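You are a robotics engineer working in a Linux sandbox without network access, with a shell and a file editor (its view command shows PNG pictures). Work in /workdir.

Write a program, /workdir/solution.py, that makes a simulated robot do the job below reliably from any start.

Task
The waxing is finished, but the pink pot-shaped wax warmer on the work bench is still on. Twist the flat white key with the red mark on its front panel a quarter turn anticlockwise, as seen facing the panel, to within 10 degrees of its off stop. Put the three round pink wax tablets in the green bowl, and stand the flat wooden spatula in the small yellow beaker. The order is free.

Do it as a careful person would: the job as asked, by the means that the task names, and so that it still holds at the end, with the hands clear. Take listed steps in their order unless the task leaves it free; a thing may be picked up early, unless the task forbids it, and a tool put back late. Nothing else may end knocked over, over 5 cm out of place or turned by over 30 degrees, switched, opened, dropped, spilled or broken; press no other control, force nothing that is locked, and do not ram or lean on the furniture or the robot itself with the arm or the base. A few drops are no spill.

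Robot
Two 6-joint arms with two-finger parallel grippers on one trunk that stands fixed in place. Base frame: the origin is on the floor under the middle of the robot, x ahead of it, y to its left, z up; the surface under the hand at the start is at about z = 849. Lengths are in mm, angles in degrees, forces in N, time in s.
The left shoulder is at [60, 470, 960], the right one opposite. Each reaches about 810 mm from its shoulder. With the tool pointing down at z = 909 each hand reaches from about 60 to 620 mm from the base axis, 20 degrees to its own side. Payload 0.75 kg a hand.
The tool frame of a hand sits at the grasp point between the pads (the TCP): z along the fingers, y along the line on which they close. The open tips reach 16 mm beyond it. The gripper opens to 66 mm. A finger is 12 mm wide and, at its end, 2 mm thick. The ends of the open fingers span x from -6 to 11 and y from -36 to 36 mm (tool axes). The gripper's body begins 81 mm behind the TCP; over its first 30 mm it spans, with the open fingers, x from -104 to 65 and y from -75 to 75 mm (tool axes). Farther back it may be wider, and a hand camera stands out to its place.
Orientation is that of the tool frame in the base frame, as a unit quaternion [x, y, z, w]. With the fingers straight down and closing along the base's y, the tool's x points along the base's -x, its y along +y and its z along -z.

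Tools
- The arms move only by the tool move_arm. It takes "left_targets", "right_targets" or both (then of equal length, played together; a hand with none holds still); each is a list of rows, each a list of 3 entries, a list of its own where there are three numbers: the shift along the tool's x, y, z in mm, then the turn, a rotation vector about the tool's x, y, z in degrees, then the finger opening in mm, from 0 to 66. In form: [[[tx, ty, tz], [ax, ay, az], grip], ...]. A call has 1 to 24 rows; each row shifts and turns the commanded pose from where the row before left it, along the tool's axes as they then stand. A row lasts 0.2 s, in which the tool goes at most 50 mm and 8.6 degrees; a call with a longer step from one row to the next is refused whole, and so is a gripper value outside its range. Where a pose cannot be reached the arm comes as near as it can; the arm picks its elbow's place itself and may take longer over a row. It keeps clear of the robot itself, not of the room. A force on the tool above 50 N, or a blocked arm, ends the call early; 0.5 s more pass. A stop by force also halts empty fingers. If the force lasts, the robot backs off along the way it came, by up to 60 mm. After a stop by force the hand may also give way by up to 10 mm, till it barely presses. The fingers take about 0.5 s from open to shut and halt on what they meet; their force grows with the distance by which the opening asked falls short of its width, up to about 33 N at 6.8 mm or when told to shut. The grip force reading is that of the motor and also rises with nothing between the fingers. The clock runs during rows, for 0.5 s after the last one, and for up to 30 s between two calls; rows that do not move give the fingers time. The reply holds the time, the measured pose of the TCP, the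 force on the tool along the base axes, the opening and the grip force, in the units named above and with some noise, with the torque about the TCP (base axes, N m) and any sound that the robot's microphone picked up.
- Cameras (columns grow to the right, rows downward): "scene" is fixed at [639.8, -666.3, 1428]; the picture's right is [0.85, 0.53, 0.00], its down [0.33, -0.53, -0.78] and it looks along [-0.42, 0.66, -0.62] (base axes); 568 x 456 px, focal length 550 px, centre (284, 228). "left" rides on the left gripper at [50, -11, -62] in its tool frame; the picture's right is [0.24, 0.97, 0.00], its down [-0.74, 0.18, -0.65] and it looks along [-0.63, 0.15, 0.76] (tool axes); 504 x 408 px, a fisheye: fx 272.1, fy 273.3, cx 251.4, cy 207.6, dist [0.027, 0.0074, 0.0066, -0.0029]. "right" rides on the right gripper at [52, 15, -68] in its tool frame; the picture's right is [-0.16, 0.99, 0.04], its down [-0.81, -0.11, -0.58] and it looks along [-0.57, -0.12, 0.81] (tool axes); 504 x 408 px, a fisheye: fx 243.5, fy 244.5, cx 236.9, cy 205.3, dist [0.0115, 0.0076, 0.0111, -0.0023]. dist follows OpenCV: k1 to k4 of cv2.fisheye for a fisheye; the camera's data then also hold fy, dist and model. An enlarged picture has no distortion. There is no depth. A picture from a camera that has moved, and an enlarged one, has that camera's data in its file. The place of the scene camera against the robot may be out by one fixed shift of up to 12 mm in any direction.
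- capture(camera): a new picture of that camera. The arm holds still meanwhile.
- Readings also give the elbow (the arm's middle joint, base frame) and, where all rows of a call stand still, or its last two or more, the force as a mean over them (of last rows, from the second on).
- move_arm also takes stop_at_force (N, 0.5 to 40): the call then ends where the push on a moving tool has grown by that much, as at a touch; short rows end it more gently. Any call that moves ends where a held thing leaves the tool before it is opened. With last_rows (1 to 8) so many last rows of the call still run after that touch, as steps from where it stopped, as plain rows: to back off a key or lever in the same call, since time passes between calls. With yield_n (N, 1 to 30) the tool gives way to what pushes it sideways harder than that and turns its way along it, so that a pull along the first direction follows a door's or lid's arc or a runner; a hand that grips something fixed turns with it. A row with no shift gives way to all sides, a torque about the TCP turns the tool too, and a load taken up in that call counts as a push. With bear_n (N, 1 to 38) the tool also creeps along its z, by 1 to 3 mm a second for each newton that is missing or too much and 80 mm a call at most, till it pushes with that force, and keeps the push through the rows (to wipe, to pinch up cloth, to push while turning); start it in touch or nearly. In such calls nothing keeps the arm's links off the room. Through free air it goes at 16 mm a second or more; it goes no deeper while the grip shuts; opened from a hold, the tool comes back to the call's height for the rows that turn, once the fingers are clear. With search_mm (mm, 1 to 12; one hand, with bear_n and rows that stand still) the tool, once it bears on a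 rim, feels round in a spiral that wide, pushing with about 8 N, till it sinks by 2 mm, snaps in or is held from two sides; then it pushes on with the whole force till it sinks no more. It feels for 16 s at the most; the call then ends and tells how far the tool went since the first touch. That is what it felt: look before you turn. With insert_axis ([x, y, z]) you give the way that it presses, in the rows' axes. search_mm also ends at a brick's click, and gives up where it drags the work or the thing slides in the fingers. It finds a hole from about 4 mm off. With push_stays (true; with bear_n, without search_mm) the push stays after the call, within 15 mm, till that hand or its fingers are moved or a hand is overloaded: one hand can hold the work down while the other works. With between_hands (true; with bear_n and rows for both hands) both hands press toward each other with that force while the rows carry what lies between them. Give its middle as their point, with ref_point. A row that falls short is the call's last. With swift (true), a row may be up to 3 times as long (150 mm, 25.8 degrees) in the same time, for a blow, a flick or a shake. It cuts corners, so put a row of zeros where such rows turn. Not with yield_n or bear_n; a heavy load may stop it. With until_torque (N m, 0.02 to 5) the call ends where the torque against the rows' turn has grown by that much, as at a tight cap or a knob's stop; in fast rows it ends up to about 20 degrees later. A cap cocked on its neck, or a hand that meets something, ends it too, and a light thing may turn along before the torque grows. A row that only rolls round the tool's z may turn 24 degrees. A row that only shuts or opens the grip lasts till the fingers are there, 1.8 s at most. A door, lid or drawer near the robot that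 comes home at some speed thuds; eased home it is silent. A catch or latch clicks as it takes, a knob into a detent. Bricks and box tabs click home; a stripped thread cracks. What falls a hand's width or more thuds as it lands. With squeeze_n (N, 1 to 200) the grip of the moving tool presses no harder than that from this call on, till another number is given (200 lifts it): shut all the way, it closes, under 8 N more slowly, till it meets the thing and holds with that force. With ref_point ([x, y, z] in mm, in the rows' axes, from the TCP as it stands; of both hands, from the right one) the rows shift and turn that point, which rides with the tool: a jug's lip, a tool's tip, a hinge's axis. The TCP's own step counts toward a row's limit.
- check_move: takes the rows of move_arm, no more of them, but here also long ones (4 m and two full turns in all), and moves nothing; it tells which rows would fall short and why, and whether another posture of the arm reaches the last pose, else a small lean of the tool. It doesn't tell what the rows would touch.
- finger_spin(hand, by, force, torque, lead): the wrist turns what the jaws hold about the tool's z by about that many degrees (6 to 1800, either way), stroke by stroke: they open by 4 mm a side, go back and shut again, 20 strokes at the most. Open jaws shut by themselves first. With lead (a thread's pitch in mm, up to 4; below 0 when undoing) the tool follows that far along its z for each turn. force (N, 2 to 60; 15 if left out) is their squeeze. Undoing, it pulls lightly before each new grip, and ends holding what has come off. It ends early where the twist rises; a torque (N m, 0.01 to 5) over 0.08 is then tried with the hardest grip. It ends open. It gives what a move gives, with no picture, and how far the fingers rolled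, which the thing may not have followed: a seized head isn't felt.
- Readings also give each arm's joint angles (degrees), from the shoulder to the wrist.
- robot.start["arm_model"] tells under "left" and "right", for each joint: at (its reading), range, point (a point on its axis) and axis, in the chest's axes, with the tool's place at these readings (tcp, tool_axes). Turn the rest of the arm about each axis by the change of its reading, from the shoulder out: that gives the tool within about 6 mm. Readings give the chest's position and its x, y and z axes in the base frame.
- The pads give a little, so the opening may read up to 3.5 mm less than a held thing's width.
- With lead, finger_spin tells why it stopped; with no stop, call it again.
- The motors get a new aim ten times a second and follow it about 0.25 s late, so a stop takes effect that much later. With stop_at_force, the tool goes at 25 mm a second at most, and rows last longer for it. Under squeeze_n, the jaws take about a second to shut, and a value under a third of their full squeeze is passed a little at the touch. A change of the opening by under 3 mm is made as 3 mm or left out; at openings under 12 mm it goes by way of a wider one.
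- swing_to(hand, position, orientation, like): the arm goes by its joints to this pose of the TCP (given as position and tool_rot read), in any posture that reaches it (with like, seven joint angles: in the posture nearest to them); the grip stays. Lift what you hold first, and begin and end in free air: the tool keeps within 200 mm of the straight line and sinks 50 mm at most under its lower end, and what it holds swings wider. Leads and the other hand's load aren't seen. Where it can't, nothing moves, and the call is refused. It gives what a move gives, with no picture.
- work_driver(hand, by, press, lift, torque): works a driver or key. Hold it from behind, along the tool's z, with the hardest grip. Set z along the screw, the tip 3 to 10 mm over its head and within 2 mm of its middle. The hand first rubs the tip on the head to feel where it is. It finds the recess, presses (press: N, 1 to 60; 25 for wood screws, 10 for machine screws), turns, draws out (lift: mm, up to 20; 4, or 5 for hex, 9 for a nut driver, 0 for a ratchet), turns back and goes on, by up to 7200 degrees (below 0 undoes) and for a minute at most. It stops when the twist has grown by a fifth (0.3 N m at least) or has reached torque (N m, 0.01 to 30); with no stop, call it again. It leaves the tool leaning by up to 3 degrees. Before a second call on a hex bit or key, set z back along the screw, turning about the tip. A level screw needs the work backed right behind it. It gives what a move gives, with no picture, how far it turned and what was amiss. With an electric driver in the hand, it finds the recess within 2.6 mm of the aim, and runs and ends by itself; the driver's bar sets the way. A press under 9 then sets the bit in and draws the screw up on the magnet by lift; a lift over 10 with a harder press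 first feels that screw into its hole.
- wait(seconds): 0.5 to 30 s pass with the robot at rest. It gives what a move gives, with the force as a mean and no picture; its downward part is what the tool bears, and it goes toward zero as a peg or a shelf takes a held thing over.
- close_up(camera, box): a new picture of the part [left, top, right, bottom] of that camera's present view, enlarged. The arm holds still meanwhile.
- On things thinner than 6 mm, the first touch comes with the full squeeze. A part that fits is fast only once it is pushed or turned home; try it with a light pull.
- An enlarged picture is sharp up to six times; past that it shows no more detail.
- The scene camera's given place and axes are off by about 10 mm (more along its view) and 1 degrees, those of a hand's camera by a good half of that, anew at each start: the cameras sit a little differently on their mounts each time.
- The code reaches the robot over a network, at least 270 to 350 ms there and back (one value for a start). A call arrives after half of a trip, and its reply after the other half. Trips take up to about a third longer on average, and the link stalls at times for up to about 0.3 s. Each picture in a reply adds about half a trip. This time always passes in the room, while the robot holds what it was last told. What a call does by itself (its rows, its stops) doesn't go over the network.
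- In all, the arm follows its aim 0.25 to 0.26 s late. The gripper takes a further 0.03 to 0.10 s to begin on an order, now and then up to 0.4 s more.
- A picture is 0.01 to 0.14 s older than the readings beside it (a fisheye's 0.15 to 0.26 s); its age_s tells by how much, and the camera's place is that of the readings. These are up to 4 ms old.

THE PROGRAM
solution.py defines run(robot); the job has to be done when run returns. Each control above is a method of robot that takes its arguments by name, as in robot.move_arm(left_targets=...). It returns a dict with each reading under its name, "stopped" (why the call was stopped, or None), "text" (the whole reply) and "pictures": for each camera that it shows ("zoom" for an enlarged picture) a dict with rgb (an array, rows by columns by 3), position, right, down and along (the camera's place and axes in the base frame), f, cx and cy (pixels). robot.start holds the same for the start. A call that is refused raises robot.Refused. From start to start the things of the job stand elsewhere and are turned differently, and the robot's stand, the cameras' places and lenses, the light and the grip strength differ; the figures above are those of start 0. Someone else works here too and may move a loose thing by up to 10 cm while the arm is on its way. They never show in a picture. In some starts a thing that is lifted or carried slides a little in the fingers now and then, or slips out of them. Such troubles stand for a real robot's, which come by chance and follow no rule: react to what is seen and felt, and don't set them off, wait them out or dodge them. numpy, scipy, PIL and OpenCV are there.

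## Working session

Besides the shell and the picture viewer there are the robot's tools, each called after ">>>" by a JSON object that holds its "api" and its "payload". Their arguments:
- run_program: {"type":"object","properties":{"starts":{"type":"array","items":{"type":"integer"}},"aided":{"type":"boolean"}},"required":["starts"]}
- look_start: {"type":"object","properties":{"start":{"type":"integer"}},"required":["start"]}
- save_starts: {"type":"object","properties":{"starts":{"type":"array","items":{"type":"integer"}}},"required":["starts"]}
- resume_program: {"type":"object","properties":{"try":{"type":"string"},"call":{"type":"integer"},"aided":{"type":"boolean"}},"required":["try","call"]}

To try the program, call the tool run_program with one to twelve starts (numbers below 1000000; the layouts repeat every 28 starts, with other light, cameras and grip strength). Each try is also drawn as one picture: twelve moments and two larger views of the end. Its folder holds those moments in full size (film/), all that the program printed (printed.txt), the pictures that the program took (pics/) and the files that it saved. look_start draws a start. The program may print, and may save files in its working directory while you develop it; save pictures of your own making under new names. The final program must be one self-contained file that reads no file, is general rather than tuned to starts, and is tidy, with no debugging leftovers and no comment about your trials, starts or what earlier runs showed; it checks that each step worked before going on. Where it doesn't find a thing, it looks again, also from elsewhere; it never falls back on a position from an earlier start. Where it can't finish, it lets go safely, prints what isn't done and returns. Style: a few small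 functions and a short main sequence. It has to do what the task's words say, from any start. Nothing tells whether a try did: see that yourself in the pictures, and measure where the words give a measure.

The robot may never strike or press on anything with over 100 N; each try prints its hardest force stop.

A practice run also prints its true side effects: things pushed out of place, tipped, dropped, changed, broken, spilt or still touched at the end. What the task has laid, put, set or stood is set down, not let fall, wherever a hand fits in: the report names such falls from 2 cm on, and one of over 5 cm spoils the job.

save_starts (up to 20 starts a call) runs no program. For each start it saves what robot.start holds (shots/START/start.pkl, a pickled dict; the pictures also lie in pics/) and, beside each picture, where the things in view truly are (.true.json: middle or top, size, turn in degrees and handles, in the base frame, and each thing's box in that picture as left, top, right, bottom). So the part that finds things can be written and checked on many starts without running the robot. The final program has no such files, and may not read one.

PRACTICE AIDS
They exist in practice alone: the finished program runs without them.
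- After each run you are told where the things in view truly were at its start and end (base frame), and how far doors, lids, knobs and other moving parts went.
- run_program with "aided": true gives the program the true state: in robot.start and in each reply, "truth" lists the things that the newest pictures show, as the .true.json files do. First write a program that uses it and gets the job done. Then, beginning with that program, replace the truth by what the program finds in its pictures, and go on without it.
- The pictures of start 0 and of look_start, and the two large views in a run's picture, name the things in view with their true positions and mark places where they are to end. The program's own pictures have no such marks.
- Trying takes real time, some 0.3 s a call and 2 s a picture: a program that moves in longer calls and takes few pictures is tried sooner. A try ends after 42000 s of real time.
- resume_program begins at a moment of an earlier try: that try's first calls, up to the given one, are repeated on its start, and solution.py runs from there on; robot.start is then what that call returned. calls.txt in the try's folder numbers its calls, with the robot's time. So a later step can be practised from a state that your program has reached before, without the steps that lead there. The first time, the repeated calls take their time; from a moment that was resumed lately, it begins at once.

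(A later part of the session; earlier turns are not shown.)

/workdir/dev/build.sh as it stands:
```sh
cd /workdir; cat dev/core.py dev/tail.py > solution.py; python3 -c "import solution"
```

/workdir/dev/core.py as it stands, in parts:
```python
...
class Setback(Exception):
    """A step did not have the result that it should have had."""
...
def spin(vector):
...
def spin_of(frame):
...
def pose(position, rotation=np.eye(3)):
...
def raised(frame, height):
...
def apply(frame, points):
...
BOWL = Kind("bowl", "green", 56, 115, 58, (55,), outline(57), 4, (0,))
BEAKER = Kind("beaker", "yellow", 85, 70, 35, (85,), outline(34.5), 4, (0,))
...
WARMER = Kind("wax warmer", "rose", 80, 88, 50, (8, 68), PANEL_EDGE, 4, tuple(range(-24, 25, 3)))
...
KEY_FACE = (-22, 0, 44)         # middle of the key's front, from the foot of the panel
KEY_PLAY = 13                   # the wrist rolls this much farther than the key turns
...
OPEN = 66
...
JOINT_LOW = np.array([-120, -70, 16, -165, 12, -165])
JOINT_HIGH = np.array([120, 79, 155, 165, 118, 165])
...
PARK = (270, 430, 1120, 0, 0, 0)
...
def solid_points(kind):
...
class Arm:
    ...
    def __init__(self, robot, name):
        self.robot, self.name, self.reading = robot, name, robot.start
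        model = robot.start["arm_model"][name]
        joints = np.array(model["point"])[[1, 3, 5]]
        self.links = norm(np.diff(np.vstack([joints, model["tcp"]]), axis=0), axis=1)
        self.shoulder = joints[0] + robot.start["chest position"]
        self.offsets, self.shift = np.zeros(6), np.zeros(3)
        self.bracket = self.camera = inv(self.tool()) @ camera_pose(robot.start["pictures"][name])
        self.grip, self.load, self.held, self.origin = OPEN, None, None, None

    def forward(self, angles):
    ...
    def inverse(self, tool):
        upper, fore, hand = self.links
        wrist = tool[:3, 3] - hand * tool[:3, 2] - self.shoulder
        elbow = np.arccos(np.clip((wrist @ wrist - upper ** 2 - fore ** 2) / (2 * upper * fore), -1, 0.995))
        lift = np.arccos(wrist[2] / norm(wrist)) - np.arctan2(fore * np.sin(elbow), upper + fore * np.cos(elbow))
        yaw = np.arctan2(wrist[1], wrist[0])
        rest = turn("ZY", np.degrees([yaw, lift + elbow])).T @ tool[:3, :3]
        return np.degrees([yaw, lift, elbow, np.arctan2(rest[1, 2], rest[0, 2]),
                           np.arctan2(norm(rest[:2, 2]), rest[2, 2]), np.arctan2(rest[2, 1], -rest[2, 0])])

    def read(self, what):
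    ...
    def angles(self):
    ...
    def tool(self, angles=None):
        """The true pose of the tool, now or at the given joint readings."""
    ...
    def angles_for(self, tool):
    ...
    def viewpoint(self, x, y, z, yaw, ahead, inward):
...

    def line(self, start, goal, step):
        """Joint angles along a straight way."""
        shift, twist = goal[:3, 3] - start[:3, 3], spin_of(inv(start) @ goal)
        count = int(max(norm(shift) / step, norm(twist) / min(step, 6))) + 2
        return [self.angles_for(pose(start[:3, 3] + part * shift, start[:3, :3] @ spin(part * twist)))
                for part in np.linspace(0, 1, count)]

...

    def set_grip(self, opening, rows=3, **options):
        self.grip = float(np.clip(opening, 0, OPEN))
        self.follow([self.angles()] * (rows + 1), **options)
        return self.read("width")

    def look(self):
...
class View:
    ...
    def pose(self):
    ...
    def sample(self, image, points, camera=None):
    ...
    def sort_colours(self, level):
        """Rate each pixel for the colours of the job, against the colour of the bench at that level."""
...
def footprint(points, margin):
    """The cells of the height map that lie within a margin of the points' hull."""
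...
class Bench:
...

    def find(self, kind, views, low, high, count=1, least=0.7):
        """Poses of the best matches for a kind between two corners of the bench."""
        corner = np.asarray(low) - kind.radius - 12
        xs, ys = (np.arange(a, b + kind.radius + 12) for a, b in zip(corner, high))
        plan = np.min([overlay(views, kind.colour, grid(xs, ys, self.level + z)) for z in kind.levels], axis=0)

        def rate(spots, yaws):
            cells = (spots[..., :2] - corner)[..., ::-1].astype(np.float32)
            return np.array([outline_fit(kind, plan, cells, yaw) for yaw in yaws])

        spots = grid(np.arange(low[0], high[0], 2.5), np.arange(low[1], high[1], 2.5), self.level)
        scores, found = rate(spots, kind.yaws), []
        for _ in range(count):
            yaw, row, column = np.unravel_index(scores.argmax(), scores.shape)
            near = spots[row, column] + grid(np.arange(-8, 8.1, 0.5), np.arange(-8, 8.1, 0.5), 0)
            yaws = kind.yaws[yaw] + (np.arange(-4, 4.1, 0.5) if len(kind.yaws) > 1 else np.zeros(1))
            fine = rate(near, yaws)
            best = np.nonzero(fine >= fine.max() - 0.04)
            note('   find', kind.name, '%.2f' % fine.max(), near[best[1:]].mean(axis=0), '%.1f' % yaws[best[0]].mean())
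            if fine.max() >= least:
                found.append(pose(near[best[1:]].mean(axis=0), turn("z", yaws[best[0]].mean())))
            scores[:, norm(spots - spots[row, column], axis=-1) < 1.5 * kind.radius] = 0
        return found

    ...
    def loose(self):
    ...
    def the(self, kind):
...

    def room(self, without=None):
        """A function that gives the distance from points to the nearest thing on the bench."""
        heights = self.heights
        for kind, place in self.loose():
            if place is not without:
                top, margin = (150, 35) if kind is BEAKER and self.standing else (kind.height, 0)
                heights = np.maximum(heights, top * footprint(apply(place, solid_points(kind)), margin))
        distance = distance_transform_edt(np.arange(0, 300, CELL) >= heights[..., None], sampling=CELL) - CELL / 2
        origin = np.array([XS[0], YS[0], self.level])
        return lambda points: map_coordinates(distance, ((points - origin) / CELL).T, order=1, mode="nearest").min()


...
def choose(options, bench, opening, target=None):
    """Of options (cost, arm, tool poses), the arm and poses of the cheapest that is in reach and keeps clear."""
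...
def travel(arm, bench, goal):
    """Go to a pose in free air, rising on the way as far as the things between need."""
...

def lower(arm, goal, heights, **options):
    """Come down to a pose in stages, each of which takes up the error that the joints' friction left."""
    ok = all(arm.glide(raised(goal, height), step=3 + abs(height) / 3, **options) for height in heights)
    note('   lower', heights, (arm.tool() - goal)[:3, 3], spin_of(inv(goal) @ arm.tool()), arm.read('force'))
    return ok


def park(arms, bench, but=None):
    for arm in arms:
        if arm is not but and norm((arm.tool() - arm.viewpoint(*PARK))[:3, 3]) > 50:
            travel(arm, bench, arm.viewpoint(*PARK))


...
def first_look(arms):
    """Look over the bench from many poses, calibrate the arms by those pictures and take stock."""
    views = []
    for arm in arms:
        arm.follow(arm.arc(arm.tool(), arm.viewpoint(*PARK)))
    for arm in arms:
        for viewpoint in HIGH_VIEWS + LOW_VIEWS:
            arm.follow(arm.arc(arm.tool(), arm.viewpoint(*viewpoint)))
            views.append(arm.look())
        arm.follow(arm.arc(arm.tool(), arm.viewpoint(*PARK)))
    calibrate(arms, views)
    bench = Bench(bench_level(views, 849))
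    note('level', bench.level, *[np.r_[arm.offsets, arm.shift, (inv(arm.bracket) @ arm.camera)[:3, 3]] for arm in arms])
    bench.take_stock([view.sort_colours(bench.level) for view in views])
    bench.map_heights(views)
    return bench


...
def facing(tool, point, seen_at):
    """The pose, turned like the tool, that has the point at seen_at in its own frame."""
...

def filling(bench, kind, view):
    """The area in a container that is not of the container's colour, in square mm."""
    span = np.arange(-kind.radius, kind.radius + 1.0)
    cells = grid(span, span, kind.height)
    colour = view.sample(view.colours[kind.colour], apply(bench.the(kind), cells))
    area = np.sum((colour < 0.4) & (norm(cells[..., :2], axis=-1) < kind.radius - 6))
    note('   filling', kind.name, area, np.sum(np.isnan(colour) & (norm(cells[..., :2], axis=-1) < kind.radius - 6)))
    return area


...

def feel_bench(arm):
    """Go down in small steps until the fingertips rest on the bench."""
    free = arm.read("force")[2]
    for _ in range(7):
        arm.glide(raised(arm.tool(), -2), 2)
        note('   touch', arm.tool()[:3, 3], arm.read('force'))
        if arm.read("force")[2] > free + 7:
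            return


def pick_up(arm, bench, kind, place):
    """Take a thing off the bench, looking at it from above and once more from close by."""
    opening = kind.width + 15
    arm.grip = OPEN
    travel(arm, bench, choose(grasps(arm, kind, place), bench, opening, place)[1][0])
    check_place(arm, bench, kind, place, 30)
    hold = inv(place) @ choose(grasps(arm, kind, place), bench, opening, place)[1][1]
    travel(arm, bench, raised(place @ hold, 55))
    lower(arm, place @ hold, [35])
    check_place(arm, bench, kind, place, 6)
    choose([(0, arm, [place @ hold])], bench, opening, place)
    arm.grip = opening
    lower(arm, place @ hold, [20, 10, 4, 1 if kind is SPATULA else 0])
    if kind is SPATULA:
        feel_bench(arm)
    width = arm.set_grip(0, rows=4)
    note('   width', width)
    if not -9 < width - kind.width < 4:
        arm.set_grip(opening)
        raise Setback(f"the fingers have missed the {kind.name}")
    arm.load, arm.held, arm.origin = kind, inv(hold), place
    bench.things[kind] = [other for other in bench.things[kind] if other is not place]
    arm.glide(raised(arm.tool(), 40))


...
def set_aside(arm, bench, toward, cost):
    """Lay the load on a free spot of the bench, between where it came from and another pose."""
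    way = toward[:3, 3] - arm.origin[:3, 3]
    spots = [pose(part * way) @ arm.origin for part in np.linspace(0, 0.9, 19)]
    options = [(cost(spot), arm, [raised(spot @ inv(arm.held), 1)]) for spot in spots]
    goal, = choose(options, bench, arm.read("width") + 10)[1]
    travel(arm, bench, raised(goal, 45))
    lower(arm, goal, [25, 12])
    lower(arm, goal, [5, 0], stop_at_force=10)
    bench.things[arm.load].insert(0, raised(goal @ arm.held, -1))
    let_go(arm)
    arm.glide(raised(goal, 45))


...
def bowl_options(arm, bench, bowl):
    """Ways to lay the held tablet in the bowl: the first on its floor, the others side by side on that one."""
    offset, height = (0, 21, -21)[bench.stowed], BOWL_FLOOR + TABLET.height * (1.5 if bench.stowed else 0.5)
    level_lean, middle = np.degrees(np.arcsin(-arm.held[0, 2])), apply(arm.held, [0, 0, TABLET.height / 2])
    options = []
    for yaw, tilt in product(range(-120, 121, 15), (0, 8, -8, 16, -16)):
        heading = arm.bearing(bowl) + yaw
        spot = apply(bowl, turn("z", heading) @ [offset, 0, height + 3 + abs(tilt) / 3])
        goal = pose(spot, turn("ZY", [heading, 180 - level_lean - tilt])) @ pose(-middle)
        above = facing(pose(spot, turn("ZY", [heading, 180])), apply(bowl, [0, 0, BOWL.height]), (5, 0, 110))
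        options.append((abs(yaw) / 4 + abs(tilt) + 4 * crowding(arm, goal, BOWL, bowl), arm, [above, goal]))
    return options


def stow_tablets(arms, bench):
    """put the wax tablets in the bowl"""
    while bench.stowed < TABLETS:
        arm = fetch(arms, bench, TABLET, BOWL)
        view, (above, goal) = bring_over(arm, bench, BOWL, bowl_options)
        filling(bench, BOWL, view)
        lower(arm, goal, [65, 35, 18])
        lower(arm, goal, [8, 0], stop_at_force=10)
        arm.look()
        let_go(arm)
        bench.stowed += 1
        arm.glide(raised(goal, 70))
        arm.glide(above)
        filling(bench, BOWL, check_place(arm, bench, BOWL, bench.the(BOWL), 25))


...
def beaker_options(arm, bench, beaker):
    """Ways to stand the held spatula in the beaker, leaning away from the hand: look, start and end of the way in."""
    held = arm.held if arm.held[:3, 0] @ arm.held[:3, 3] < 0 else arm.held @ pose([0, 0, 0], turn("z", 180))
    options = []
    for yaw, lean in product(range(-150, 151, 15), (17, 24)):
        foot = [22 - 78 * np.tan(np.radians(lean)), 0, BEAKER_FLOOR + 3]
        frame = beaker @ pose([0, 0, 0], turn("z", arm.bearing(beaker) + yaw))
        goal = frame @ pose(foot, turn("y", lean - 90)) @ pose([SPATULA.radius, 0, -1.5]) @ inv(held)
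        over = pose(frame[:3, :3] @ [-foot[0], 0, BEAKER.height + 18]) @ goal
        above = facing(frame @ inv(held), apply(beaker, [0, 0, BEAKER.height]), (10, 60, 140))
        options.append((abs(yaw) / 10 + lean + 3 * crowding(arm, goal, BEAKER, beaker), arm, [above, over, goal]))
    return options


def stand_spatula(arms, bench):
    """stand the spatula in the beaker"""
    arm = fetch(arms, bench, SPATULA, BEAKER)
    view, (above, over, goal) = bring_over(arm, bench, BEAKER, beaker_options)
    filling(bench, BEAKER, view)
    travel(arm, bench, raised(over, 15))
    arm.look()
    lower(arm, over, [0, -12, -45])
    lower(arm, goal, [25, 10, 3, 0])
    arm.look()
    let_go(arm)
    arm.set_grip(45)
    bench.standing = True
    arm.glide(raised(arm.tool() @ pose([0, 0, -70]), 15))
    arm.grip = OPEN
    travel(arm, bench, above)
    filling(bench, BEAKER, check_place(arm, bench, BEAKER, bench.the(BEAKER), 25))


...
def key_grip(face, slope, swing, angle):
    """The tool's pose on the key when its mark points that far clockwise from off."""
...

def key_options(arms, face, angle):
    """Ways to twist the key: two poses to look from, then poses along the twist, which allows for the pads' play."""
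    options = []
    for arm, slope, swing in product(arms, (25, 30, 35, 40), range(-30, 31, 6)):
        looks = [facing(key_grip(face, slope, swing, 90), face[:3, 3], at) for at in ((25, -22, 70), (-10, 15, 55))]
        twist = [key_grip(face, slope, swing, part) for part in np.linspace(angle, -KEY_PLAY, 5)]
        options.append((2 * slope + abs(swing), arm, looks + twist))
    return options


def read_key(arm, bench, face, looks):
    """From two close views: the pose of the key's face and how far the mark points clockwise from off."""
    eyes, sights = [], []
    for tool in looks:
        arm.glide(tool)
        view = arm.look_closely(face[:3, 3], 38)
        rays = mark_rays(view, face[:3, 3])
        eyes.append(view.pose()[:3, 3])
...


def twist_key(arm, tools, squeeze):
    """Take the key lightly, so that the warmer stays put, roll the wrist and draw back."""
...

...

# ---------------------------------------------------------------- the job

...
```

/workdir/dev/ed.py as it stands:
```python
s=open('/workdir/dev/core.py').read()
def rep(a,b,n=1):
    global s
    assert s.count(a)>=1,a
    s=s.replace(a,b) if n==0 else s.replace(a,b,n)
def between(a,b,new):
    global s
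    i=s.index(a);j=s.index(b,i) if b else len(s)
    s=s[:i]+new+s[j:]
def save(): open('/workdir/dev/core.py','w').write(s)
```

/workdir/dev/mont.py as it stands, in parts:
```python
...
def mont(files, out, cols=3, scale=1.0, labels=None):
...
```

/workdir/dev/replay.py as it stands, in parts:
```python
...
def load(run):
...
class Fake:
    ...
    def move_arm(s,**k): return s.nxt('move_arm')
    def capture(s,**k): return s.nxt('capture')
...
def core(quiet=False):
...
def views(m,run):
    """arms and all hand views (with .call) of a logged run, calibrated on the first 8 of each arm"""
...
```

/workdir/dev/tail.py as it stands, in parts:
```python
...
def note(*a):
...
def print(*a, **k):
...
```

View /workdir/view/a.png

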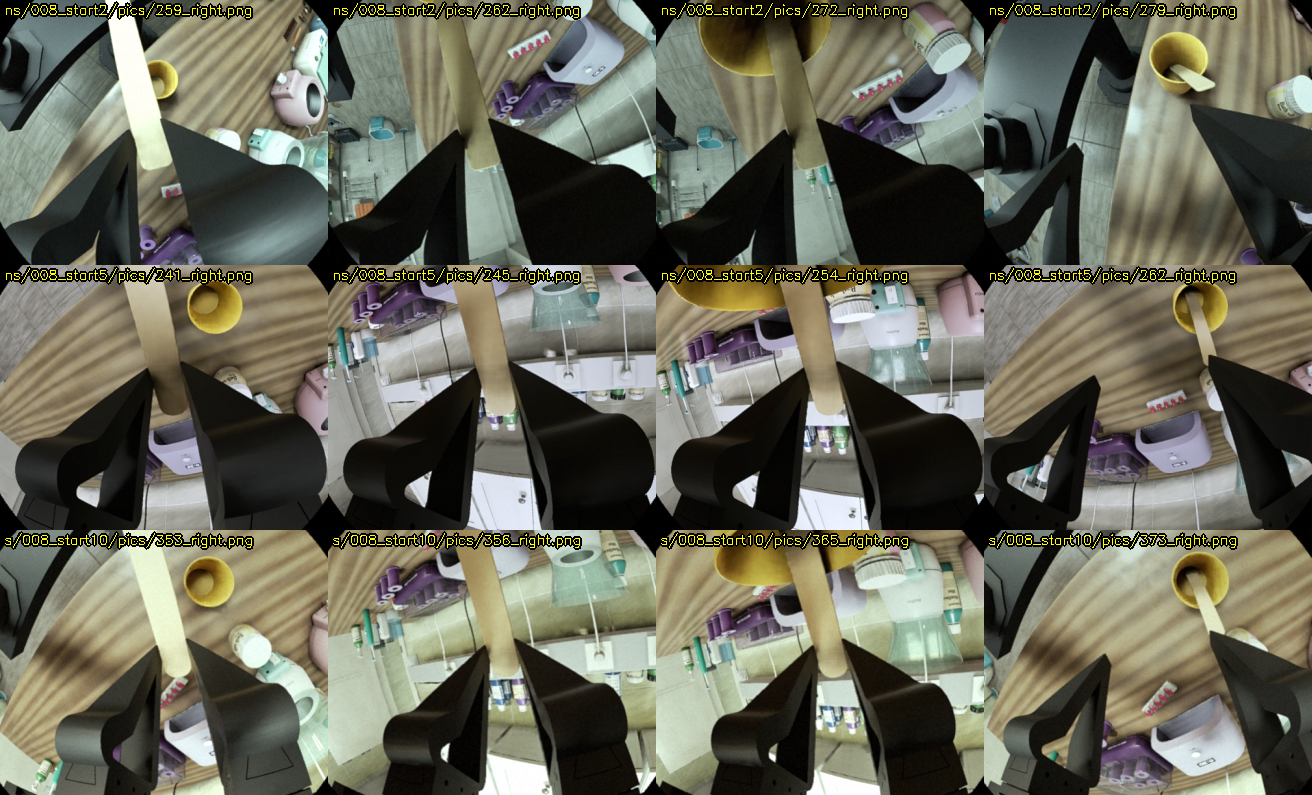

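```bash
cd /workdir && cat > /tmp/e.py <<'E'
import sys;sys.path.insert(0,'/workdir/dev')
from ed import *
rep("-1, 0.995))","-1, 0.98))")
between('    def line(self','    def set_grip','''    def nearest(self, tool):
        return np.clip(self.angles_for(tool), JOINT_LOW - 4, JOINT_HIGH + 2)

    def line(self, start, goal, step):
        """Joint angles along a straight way."""
        shift, twist = goal[:3, 3] - start[:3, 3], spin_of(inv(start) @ goal)
        count = int(max(norm(shift) / step, norm(twist) / min(step, 6))) + 2
        return [self.nearest(pose(start[:3, 3] + part * shift, start[:3, :3] @ spin(part * twist)))
                for part in np.linspace(0, 1, count)]

    def arc(self, start, goal):
        """Joint angles along the way on which all joints move together, easing in and out."""
        first, last = self.nearest(start), self.nearest(goal)
        tenths = self.rows(np.linspace(first, last, 11))
        size = max(abs(last - first).max() / 140, *[max(norm(shift) / 44, norm(twist) / 7.6) for shift, twist, _ in tenths])
        time = np.linspace(0, 1, int(15 * size) + 3)[:, None]
        return list(first + (last - first) * time ** 2 * (3 - 2 * time))

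    def with_lead(self, path):
        """The path as it has to be commanded: the shoulder sticks until the command leads it by its friction."""
        aims, lead = [path[0]], np.zeros(6)
        for before, after in zip(path, path[1:]):
            pull = np.clip(self.pull + (after[1] - before[1]) / 0.25, -1, 1)
            lead[1] += (pull - self.pull) * (0.5 + 0.55 * np.sin(np.radians(before[1])))
            aims += [before + lead] * int(abs(pull - self.pull) > 0.2) + [after + lead]
            self.pull = pull
        return aims

    def rows(self, path):
        tools = [self.forward(angles) for angles in path]
        steps = [inv(before) @ after for before, after in zip(tools, tools[1:])]
        return [[step[:3, 3].tolist(), spin_of(step).tolist(), self.grip] for step in steps]

    def follow(self, path, **options):
        """Move along the joint angles, watching for a lost load and for stops."""
        rows = self.rows(self.with_lead(path))
        for first in range(0, len(rows), 24):
            self.reading = self.robot.move_arm(**{f"{self.name}_targets": rows[first:first + 24]}, **options)
            if self.load and self.read("width") < 1:
                kind, self.load = self.load, None
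                raise Setback(f"the {kind.name} has slipped out of the {self.name} hand")
            if self.reading["stopped"]:
                raise Setback(f"the {self.name} arm was stopped: {self.reading['stopped']}")

    def glide(self, goal, step=12):
        self.follow(self.line(self.tool(), goal, step))

    def swing(self, goal):
        self.follow(self.arc(self.tool(), goal))

''')
rep("self.grip, self.load, self.held, self.origin = OPEN, None, None, None","self.grip, self.pull = OPEN, 0\n        self.load, self.held, self.origin = None, None, None")
rep("arm.follow(arm.arc(arm.tool(), arm.viewpoint(*PARK)))","arm.swing(arm.viewpoint(*PARK))",0)
rep("arm.follow(arm.arc(arm.tool(), arm.viewpoint(*viewpoint)))","arm.swing(arm.viewpoint(*viewpoint))")
between('def lower(','def park','''def lower(arm, goal, heights):
    """Come down to a pose in stages, each of which takes up the error that the joints' friction left."""
    E = []  # DEV
    for height in heights:
        arm.glide(raised(goal, height), step=3 + abs(height) / 3)
        E.append((arm.tool() - raised(goal, height))[:3, 3])  # DEV
    note('   lower', heights, *E, arm.read('force'))


''')
between('def feel_bench','def pick_up','''def feel_bench(arm):
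    """Go down in small steps until the fingertips rest on the bench."""
    start = arm.tool()[2, 3]
    for depth in range(6, 16, 3):
        arm.glide(raised(arm.tool(), -6 if depth == 6 else -3), 2)
        note('   touch', depth, '%.1f' % (arm.tool()[2, 3] - start), arm.read('force'))
        if arm.tool()[2, 3] > start - depth + 4.5:
            return
    raise Setback("the fingertips do not meet the bench")


''')
rep('''    lower(arm, goal, [25, 12])
    lower(arm, goal, [5, 0], stop_at_force=10)''','''    lower(arm, goal, [20, 6, 0])''')
rep('''        lower(arm, goal, [65, 35, 18])
        lower(arm, goal, [8, 0], stop_at_force=10)
        arm.look()
''','''        lower(arm, goal, [80, 40, 15, 5, 0])
        check_inside(arm, bench, BOWL)
''')
rep('''    lower(arm, goal, [25, 10, 3, 0])
    arm.look()
''','''    lower(arm, goal, [25, 10, 3, 0])
    check_inside(arm, bench, BEAKER)
''')
rep("height + 3 + abs(tilt) / 3","height + 2 + abs(tilt) / 3")
rep("(0, 21, -21)","(0, 20, -20)")
rep("(5, 0, 110))","(0, 80, 115))")
rep("(10, 60, 140))","(0, 60, 140))")
rep("least=0.7","least=0.65")
rep('def filling(','''def check_inside(arm, bench, kind):
    """Before letting go: the wall of the container has to show round the load."""
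    view = arm.look().sort_colours(bench.level)
    wall = apply(bench.the(kind), 0.9 * solid_points(kind)[None, len(kind.edge):])
    colour = view.sample(view.colours[kind.colour], wall)
    note('   inside', np.sum(colour > 0.4), np.sum(colour <= 0.4))
    if np.sum(colour <= 0.4) > np.sum(colour > 0.4):
        raise Setback(f"the {arm.load.name} is not in the {kind.name}")


def filling(''')
between('    def room(self','        distance = distance','''    def room(self, target=None):
        """A function that gives the distance from points to the nearest thing on the bench, apart from the target."""
        heights = self.heights
        for place in self.things[WARMER]:
            if place is target:
                heights = heights * ~footprint(apply(place, solid_points(WARMER)), 45)
        for kind, place in self.loose():
            if place is not target:
                top, margin = (150, 35) if kind is BEAKER and self.standing else (kind.height, 0)
                heights = np.maximum(heights, top * footprint(apply(place, solid_points(kind)), margin))
''')
between('def key_options','def read_key','''def plan_twist(arms, bench, face, angle, like=None):
    """The arm for the key, two poses to look from and the poses along the twist, best turned like a given pose."""
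    options = []
    for arm, slope, swing in product(arms, range(25, 44, 3), range(-32, 33, 4)):
        upright = key_grip(face, slope, swing, 90)
        looks = [facing(upright, face[:3, 3], at) for at in ((25, -22, 70), (-5, 15, 55))]
        twist = [key_grip(face, slope, swing, part) for part in np.linspace(angle, -KEY_PLAY, 5)]
        change = 0 if like is None else norm(spin_of(inv(like) @ upright))
        options.append((2 * np.hypot(slope, swing) + change, arm, looks + twist))
    arm, tools = choose(options, bench, 22, bench.the(WARMER))
    return arm, tools[:2], tools[2:]


''')
rep("def read_key(arm, bench, face, looks)","def read_key(arm, face, looks)")
rep('''        arm.glide(tool)
        view = arm.look_closely''','''        arm.grip = OPEN
        arm.swing(tool)
        view = arm.look_closely''')
between('def twist_key','# ---------------------------------------------------------------- the job','''def twist_key(arm, twist, squeeze):
    """Take the key lightly, so that the warmer stays put, roll the wrist and swing the arm off to the side."""
    arm.grip = 24
    arm.swing(twist[0] @ pose([0, 0, -35]))
    E = [(inv(twist[0]) @ arm.tool())[:3, 3]]  # DEV
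    for back in (22, 12, 5, 0):
        arm.glide(twist[0] @ pose([0, 0, -back]), 3 + back / 4)
        E.append((inv(twist[0]) @ arm.tool())[:3, 3])  # DEV
    note('   near', *E)
    gripped = arm.set_grip(0, rows=4, squeeze_n=squeeze) > 3
    note('   width', arm.read('width'), arm.read('gripper_force'))
    if gripped:
        arm.glide(arm.tool() @ inv(twist[0]) @ twist[-1], 5)
    note('   roll', (inv(twist[-1]) @ arm.tool())[:3, 3], spin_of(inv(twist[-1]) @ arm.tool()), arm.read('width'))
    arm.robot.capture(camera=arm.name)  # DEV
    arm.set_grip(22 if gripped else 44)
    arm.follow(arm.angles() - np.outer(np.linspace(0, 4, 7), [np.sign(arm.shoulder[1]), 0, 0, 0, 0, 0]))


def switch_off(arms, bench):
    """switch the wax warmer off"""
    face = bench.the(WARMER) @ pose(KEY_FACE)
    arm, looks, _ = plan_twist(arms, bench, face, 90)
    park(arms, bench, but=arm)
    travel(arm, bench, raised(looks[0], 20))
    for squeeze in (7, 11, 20, None):
        face, angle = read_key(arm, face, looks)
        if angle < 6:
            return
        if squeeze:
            _, looks, twist = plan_twist([arm], bench, face, angle, like=looks[0])
            twist_key(arm, twist, squeeze)
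    raise Setback(f"the key is still {angle:.0f} degrees from off")


''')
rep("width = arm.set_grip(0, rows=4)","width = arm.set_grip(0, rows=4, squeeze_n=200)")
save()
E
python3 /tmp/e.py; bash dev/build.sh
```

```text
(no output)
```

>>> {"api": "run_program", "payload": {"starts": [10,26,4,13], "aided": true}}

```text
start 10: the program ran to its end; ended at 900 s after 457 calls; force stops 0; side effects: none; picture: runs/009_start10/film.png
truly, at the start (base frame, mm): wax warmer dial middle [658.0, 98.0, 894.0], turned to 90.0 degrees (shut 0.0, open 180.0); wax tablet middle [485.0, 184.0, 856.0], turned -148.0 degrees; mask bowl middle [404.0, 316.0, 878.0], turned 165.0 degrees; wax tablet middle [404.0, 178.0, 856.0], turned -131.0 degrees; wax tablet middle [497.0, 61.0, 856.0], turned -176.0 degrees; wooden spatula middle [374.0, 7.0, 851.0], turned -164.0 degrees; rinse beaker top [447.0, -108.0, 854.0], turned 148.0 degrees; rinse beaker middle [447.0, -108.0, 892.0], turned 148.0 degrees; lid middle [587.0, -118.0, 918.0], turned -68.0 degrees; bath salt jar middle [587.0, -118.0, 886.0], turned -68.0 degrees; comb middle [638.0, 370.0, 852.0], turned -92.0 degrees; uv steriliser start button middle [721.0, 251.0, 939.0], slid to -0.0 (shut 0.0, open 2.0); face steamer switch middle [655.0, -90.0, 884.0], turned to -12.0 degrees (shut -12.0, open 12.0); toothbrush middle [681.0, 359.0, 857.0], turned -96.0 degrees
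truly, at the end (base frame, mm): wax warmer dial middle [702.0, 110.0, 894.0], turned to 0.0 degrees (shut 0.0, open 180.0); wax tablet middle [484.0, 184.0, 856.0], turned -149.0 degrees; mask bowl middle [404.0, 316.0, 878.0], turned 165.0 degrees; wax tablet middle [407.0, 315.0, 860.0], turned -101.0 degrees; wax tablet middle [497.0, 61.0, 856.0], turned -176.0 degrees; wooden spatula middle [462.0, -117.0, 918.0], turned -30.0 degrees; rinse beaker top [447.0, -108.0, 854.0], turned 148.0 degrees; heated roller middle [549.0, -478.0, 879.0], turned -97.0 degrees; heated roller middle [543.0, -528.0, 879.0], turned -97.0 degrees; heated roller middle [537.0, -578.0, 879.0], turned -97.0 degrees; nail tip holder middle [574.0, -310.0, 862.0], turned -79.0 degrees; rinse beaker middle [447.0, -108.0, 892.0], turned 148.0 degrees
truly, parts that move: wax warmer dial turns from 0 (shut) to 180 (open) degrees: 90 at the start, -0 to 90 on the way, 0 at the end; uv steriliser start button slides from 0 (shut) to 2 (open) mm: -0 at the start, -0 to -0 on the way, -0 at the end; face steamer switch turns from -12 (shut) to 12 (open) degrees: -12 at the start, -12 to -12 on the way, -12 at the end; roller set switch turns from -12 (shut) to 12 (open) degrees: -12 at the start, -12 to -12 on the way, -12 at the end; nail lamp start button slides from 0 (shut) to 2 (open) mm: -0 at the start, -0 to -0 on the way, -0 at the end; ultrasonic cleaner start button slides from 0 (shut) to 2 (open) mm: -0 at the start, -0 to -0 on the way, -0 at the end; uv steriliser lid turns from 0 (shut) to 105 (open) degrees: -0 at the start, -0 to -0 on the way, -0 at the end
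Setback: the wax tablet is not in the bowl
Setback: the wax tablet is not in the bowl
Setback: the wax tablet is not in the bowl
Setback: the wax tablet is not in the bowl
Setback: the wax tablet is not in the bowl
Not done: put the wax tablets in the bowl.
Setback: the left arm was stopped: stopped in row 7 (left hand): the held thing left the tool; the commanded pose is now the measured one
Setback: no wax warmer is in sight
Setback: the left arm was stopped: stopped in row 7 (left hand): the held thing left the tool; the commanded pose is now the measured one

start 26: the program ran to its end; ended at 712 s after 371 calls; force stops 0; side effects: none; picture: runs/009_start26/film.png
truly, at the start (base frame, mm): wax warmer dial middle [621.0, -67.0, 889.0], turned to 90.0 degrees (shut 0.0, open 180.0); wax tablet middle [464.0, 47.0, 852.0], turned -114.0 degrees; mask bowl middle [506.0, 215.0, 873.0], turned 159.0 degrees; wax tablet middle [463.0, -76.0, 852.0], turned 159.0 degrees; wax tablet middle [529.0, -101.0, 852.0], turned -129.0 degrees; wooden spatula middle [348.0, -158.0, 847.0], turned 37.0 degrees; rinse beaker top [469.0, -267.0, 849.0], turned -69.0 degrees; rinse beaker middle [469.0, -267.0, 888.0], turned -69.0 degrees; lid middle [563.0, -327.0, 914.0], turned -96.0 degrees; bath salt jar middle [563.0, -327.0, 882.0], turned -96.0 degrees; face steamer switch middle [619.0, -255.0, 880.0], turned to -12.0 degrees (shut -12.0, open 12.0); steamer mask middle [700.0, -272.0, 1009.0], turned -96.0 degrees; nail tip holder middle [541.0, -473.0, 857.0], turned -92.0 degrees; face steamer middle [692.0, -271.0, 905.0], turned -96.0 degrees; nail lamp start button middle [648.0, -468.0, 939.0], slid to -0.0 (shut 0.0, open 2.0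); comb middle [604.0, 198.0, 847.0], turned -95.0 degrees
truly, at the end (base frame, mm): wax warmer dial middle [632.0, -52.0, 889.0], turned to 0.0 degrees (shut 0.0, open 180.0); wax tablet middle [453.0, 208.0, 856.0], turned -101.0 degrees; mask bowl middle [450.0, 208.0, 873.0], turned 159.0 degrees; wax tablet middle [463.0, -78.0, 852.0], turned 160.0 degrees; wax tablet middle [529.0, -101.0, 852.0], turned -129.0 degrees; wooden spatula middle [480.0, -281.0, 914.0], turned -53.0 degrees; rinse beaker top [469.0, -267.0, 849.0], turned -69.0 degrees; rinse beaker middle [469.0, -267.0, 888.0], turned -69.0 degrees; lid middle [563.0, -327.0, 914.0], turned -96.0 degrees; nail tip holder middle [541.0, -473.0, 857.0], turned -92.0 degrees; bath salt jar middle [563.0, -327.0, 882.0], turned -96.0 degrees; heated roller middle [517.0, -644.0, 874.0], turned -96.0 degrees; nail lamp start button middle [648.0, -468.0, 939.0], slid to -0.0 (shut 0.0, open 2.0)
truly, parts that move: wax warmer dial turns from 0 (shut) to 180 (open) degrees: 90 at the start, -0 to 90 on the way, 0 at the end; face steamer switch turns from -12 (shut) to 12 (open) degrees: -12 at the start, -12 to -12 on the way, -12 at the end; nail lamp start button slides from 0 (shut) to 2 (open) mm: -0 at the start, -0 to -0 on the way, -0 at the end; ultrasonic cleaner start button slides from 0 (shut) to 2 (open) mm: -0 at the start, -0 to -0 on the way, -0 at the end; uv steriliser start button slides from 0 (shut) to 2 (open) mm: -0 at the start, -0 to -0 on the way, -0 at the end; uv steriliser lid turns from 0 (shut) to 105 (open) degrees: -0 at the start, -0 to -0 on the way, -0 at the end
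Setback: the wax tablet is not in the bowl
Setback: the wax tablet is not in the bowl
Setback: the wax tablet is not in the bowl
Setback: the wax tablet is not in the bowl
Setback: the wax tablet is not in the bowl
Not done: put the wax tablets in the bowl.
Setback: the right arm was stopped: stopped in row 13 (right hand): the held thing left the tool; the commanded pose is now the measured one

start 4: the program ran to its end; ended at 458 s after 238 calls; force stops 0; side effects: wax tablet bench was dropped, not set down; wax tablet was let fall 22 cm into its place; wax tablet was let fall 3 cm into its place; picture: runs/009_start4/film.png
truly, at the start (base frame, mm): 
truly, at the end (base frame, mm): wax warmer dial middle [545.0, 30.0, 891.0], turned to 0.0 degrees (shut 0.0, open 180.0); wax tablet middle [320.0, 278.0, 858.0], turned 85.0 degrees; mask bowl middle [314.0, 279.0, 875.0], turned 29.0 degrees; wax tablet middle [334.0, 106.0, 854.0], turned 50.0 degrees; wax tablet middle [330.0, 280.0, 871.0], turned -58.0 degrees; wooden spatula middle [359.0, -243.0, 915.0], turned -17.0 degrees; rinse beaker top [342.0, -237.0, 851.0], turned -1.0 degrees; rinse beaker middle [342.0, -237.0, 890.0], turned -1.0 degrees; nail tip holder middle [456.0, -354.0, 859.0], turned -72.0 degrees; lid middle [483.0, -234.0, 916.0], turned -131.0 degrees; heated roller middle [497.0, -555.0, 876.0], turned -90.0 degrees; bath salt jar middle [483.0, -234.0, 884.0], turned -131.0 degrees; heated roller middle [497.0, -605.0, 876.0], turned -90.0 degrees; ultrasonic cleaner start button middle [562.0, 470.0, 905.0], slid to -0.0 (shut 0.0, open 2.0); mouth guard middle [516.0, 445.0, 853.0], turned -90.0 degrees; scaled tap aerator middle [511.0, 505.0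, 854.0], turned -90.0 degrees
truly, parts that move: wax warmer dial turns from 0 (shut) to 180 (open) degrees: 90 at the start, 0 to 90 on the way, 0 at the end; nail lamp start button slides from 0 (shut) to 2 (open) mm: -0 at the start, -0 to -0 on the way, -0 at the end; uv steriliser start button slides from 0 (shut) to 2 (open) mm: -0 at the start, -0 to -0 on the way, -0 at the end; face steamer switch turns from -12 (shut) to 12 (open) degrees: -12 at the start, -12 to -12 on the way, -12 at the end; ultrasonic cleaner start button slides from 0 (shut) to 2 (open) mm: -0 at the start, -0 to -0 on the way, -0 at the end; uv steriliser lid turns from 0 (shut) to 105 (open) degrees: -0 at the start, -0 to -0 on the way, -0 at the end
Setback: the wax tablet is not in the bowl
Setback: the wax tablet has slipped out of the left hand
Setback: the wax tablet is not in the bowl
Setback: the wax tablet has slipped out of the left hand
Setback: the wax tablet is not where it was seen
Not done: put the wax tablets in the bowl.

start 13: the program ran to its end; ended at 508 s after 258 calls; force stops 0; side effects: wax tablet bench was dropped, not set down; wax tablet was let fall 10 cm into its place; picture: runs/009_start13/film.png
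truly, at the start (base frame, mm): 
truly, at the end (base frame, mm): wax warmer dial middle [568.0, -56.0, 893.0], turned to 0.0 degrees (shut 0.0, open 180.0); wax tablet middle [301.0, 179.0, 860.0], turned 143.0 degrees; mask bowl middle [294.0, 185.0, 877.0], turned 68.0 degrees; wax tablet middle [308.0, 8.0, 856.0], turned 9.0 degrees; wax tablet middle [478.0, -95.0, 856.0], turned -4.0 degrees; wooden spatula middle [343.0, -248.0, 918.0], turned -35.0 degrees; rinse beaker top [329.0, -238.0, 853.0], turned 19.0 degrees; rinse beaker middle [329.0, -238.0, 892.0], turned 19.0 degrees; lid middle [510.0, -290.0, 918.0], turned -123.0 degrees; nail tip holder middle [499.0, -438.0, 861.0], turned -56.0 degrees; bath salt jar middle [510.0, -290.0, 886.0], turned -123.0 degrees; scaled tap aerator middle [544.0, 419.0, 856.0], turned -92.0 degrees; silver bracelet middle [546.0, 489.0, 854.0], turned -92.0 degrees; ultrasonic cleaner start button middle [594.0, 382.0, 907.0], slid to -0.0 (shut 0.0, open 2.0); mouth guard middle [548.0, 359.0, 855.0], turned -92.0 degrees; nail lamp start button middle [625.0, -454.0, 943.0], slid to -0.0 (shut 0.0, open 2.0)
truly, parts that move: wax warmer dial turns from 0 (shut) to 180 (open) degrees: 90 at the start, -0 to 90.1 on the way, 0 at the end; ultrasonic cleaner start button slides from 0 (shut) to 2 (open) mm: -0 at the start, -0 to -0 on the way, -0 at the end; face steamer switch turns from -12 (shut) to 12 (open) degrees: -12 at the start, -12 to -12 on the way, -12 at the end; nail lamp start button slides from 0 (shut) to 2 (open) mm: -0 at the start, -0 to -0 on the way, -0 at the end; uv steriliser start button slides from 0 (shut) to 2 (open) mm: -0 at the start, -0 to -0 on the way, -0 at the end; uv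 steriliser lid turns from 0 (shut) to 105 (open) degrees: -0 at the start, -0 to -0 on the way, -0 at the end
Setback: the wax tablet has slipped out of the left hand
Setback: the wax tablet is not in the bowl
Setback: the wax tablet is not in the bowl
Setback: the wax tablet is not in the bowl
Setback: the wax tablet has slipped out of the left hand
Not done: put the wax tablets in the bowl.
```

```bash
cd /workdir && for s in 4 13; do echo == $s; sed -n '/stow_tablets/,/switch_off/p' runs/009_start$s/notes.txt | grep "TRUE\|PRINT\|width\|inside\|!!\|filling" | cut -c1-130 | sed 's/wax tablet/tab/; s/\.0//g; s/None//'; done; python3 - <<'E'
import pickle
for s in (4,13):
    L=pickle.load(open(f'/workdir/runs/009_start{s}/log.pkl','rb'));w=66
    for i,(n,kw,o) in enumerate(L):
        if n=='move_arm' and 'left_targets' in kw and kw['left_targets'][-1][2]==0:
            if abs(o['left_width']-w)>.35 or o['stopped']: print(s,i,o['time_s'],len(kw['left_targets']),o['left_position'],o['left_width'],o['left_gripper_force'],o.get('heard'))
        if n=='move_arm':w=o['left_width']
E
```

```text
== 4
[64]    width 34.2
[68]    filling bowl 0 569
[75]    inside 0 18
[75] PRINT Setback: the tab is not in the bowl
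[86]   !! move_arm {'stopped': 'stopped in row 8 (left hand): the held thing left the tool; the commanded pose is now the measured
[86] PRINT Setback: the tab has slipped out of the left hand
[108]   TRUE tab (325, 276, 858) 82 180 
[125]    width 34.6
[129]    filling bowl 822 392
[136]    inside 3 15
[136] PRINT Setback: the tab is not in the bowl
[137]   !! move_arm {'stopped': 'stopped in row 9 (left hand): the held thing left the tool; the commanded pose is now the measure
[137] PRINT Setback: the tab has slipped out of the left hand
[157]   TRUE tab (320, 278, 858) 85 180 
[157]   TRUE mask bowl (314, 279, 875) 29 0 
[157]   TRUE tab (330, 280, 871) -58 0 
[172] PRINT Setback: the tab is not where it was seen
[172] PRINT Not done: put the tabs in the bowl.
== 13
[64]    width 36
[65]   !! move_arm {'stopped': 'stopped in row 4 (left hand): the held thing left the tool; the commanded pose is now the measured
[65] PRINT Setback: the tab has slipped out of the left hand
[85]   TRUE tab (464, 85, 856) 97 0 
[104]    width 37
[108]    filling bowl 0 1326
[115]    inside 0 15
[115] PRINT Setback: the tab is not in the bowl
[135]   TRUE tab (265, 434, 1104) 171 13  inhand [ 0.9  2.7 -1.2] tilt 0
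[145]    filling bowl 0 2239
[152]    inside 0 15
[152] PRINT Setback: the tab is not in the bowl
[182]    filling bowl 0 2231
[189]    inside 0 15
[189] PRINT Setback: the tab is not in the bowl
[191]   !! move_arm {'stopped': 'stopped in row 6 (left hand): the held thing left the tool; the commanded pose is now the measure
[191] PRINT Setback: the tab has slipped out of the left hand
[191] PRINT Not done: put the tabs in the bowl.
4 64 126.4 4 [414.6, 110.0, 868.3] 34.2 32.9 None
4 69 135.2 6 [324.6, 272.8, 961.9] 33.4 30.0 None
4 80 153.7 11 [385.2, 147.5, 1070.4] 32.3 32.6 None
4 83 159.4 16 [392.0, 308.6, 1086.6] 31.9 33.1 None
4 86 164.1 12 [290.9, 320.1, 1105.9] 0.0 23.6 thud
4 125 239.9 4 [301.4, -78.9, 862.4] 34.6 33.0 None
4 130 249.3 4 [320.0, 281.0, 959.4] 33.1 27.5 None
4 132 253.1 4 [326.0, 278.7, 891.0] 31.9 30.3 None
4 133 254.4 2 [327.1, 277.5, 888.8] 31.5 30.5 None
4 137 260.7 9 [321.1, 280.6, 940.2] 0.0 26.2 None
13 64 125.9 4 [465.1, 85.9, 868.4] 36.0 33.1 None
13 65 128.2 6 [462.8, 86.7, 882.8] 0.0 25.5 None
13 104 206.7 4 [464.2, 85.6, 865.5] 37.0 32.7 None
13 109 216.1 6 [294.2, 183.5, 960.2] 36.0 29.5 None
13 183 362.6 6 [298.9, 180.9, 962.3] 33.8 30.8 None
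13 191 375.2 11 [271.6, 134.3, 1019.5] 0.0 25.3 thud
```

```bash
cd /workdir && cat > dev/t8.py <<'E'
import sys;sys.path.insert(0,'dev')
from replay import *
from mont import *
m=core(True);ims=[];lab=[]
for run in sys.argv[1:]:
    arms,S,V,L=views(m,run)
    for v in V:
        w=v.reading[v.arm.name+'_width']
        if 25<w<40 and v.fisheye is not None:
            T=v.arm.tool(v.angles);P=[(m.apply(np.linalg.inv(T),t['centre']),t['tilt']) for t in L[v.call][2].get('truth',[]) if t['name']=='wax tablet']
            P=min(P,key=lambda p:np.linalg.norm(p[0])) if P else None
            print(run[-7:],v.call,w,P,'tool tilt %.0f'%np.degrees(np.arccos(-T[2,2])))
            if len(ims)<12: ims.append(v.rgb[...,::-1]);lab.append(f'{run[-7:]} {v.call} {w}')
mont(ims,'view/a.png',4,.65,lab)
E
python3 dev/t8.py runs/009_start{4,13,10} | head -24
```

```text
_start4 68 34.2 None tool tilt 2
_start4 75 33.4 None tool tilt 0
_start4 79 33.4 None tool tilt 5
_start4 82 32.3 None tool tilt 7
_start4 85 31.9 None tool tilt 10
_start4 129 34.6 None tool tilt 2
_start4 136 31.5 None tool tilt 10
start13 108 37.0 None tool tilt 2
start13 115 36.0 None tool tilt 0
start13 119 36.0 None tool tilt 4
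start13 122 36.0 None tool tilt 7
start13 125 36.0 None tool tilt 10
start13 128 36.0 None tool tilt 1
start13 145 35.8 None tool tilt 1
start13 152 35.8 None tool tilt 0
start13 156 35.8 None tool tilt 4
start13 159 35.5 None tool tilt 7
start13 162 35.5 None tool tilt 10
start13 165 35.5 None tool tilt 1
start13 182 35.5 None tool tilt 1
start13 189 33.8 None tool tilt 0
start10 68 37.3 (array([ 2.6,  0.9, 10.7]), 1) tool tilt 1
start10 75 37.3 (array([ 1.4,  0.8, 11.2]), 1) tool tilt 0
start10 97 35.8 (array([ 2.3,  1.2, 12.9]), 1) tool tilt 1
```

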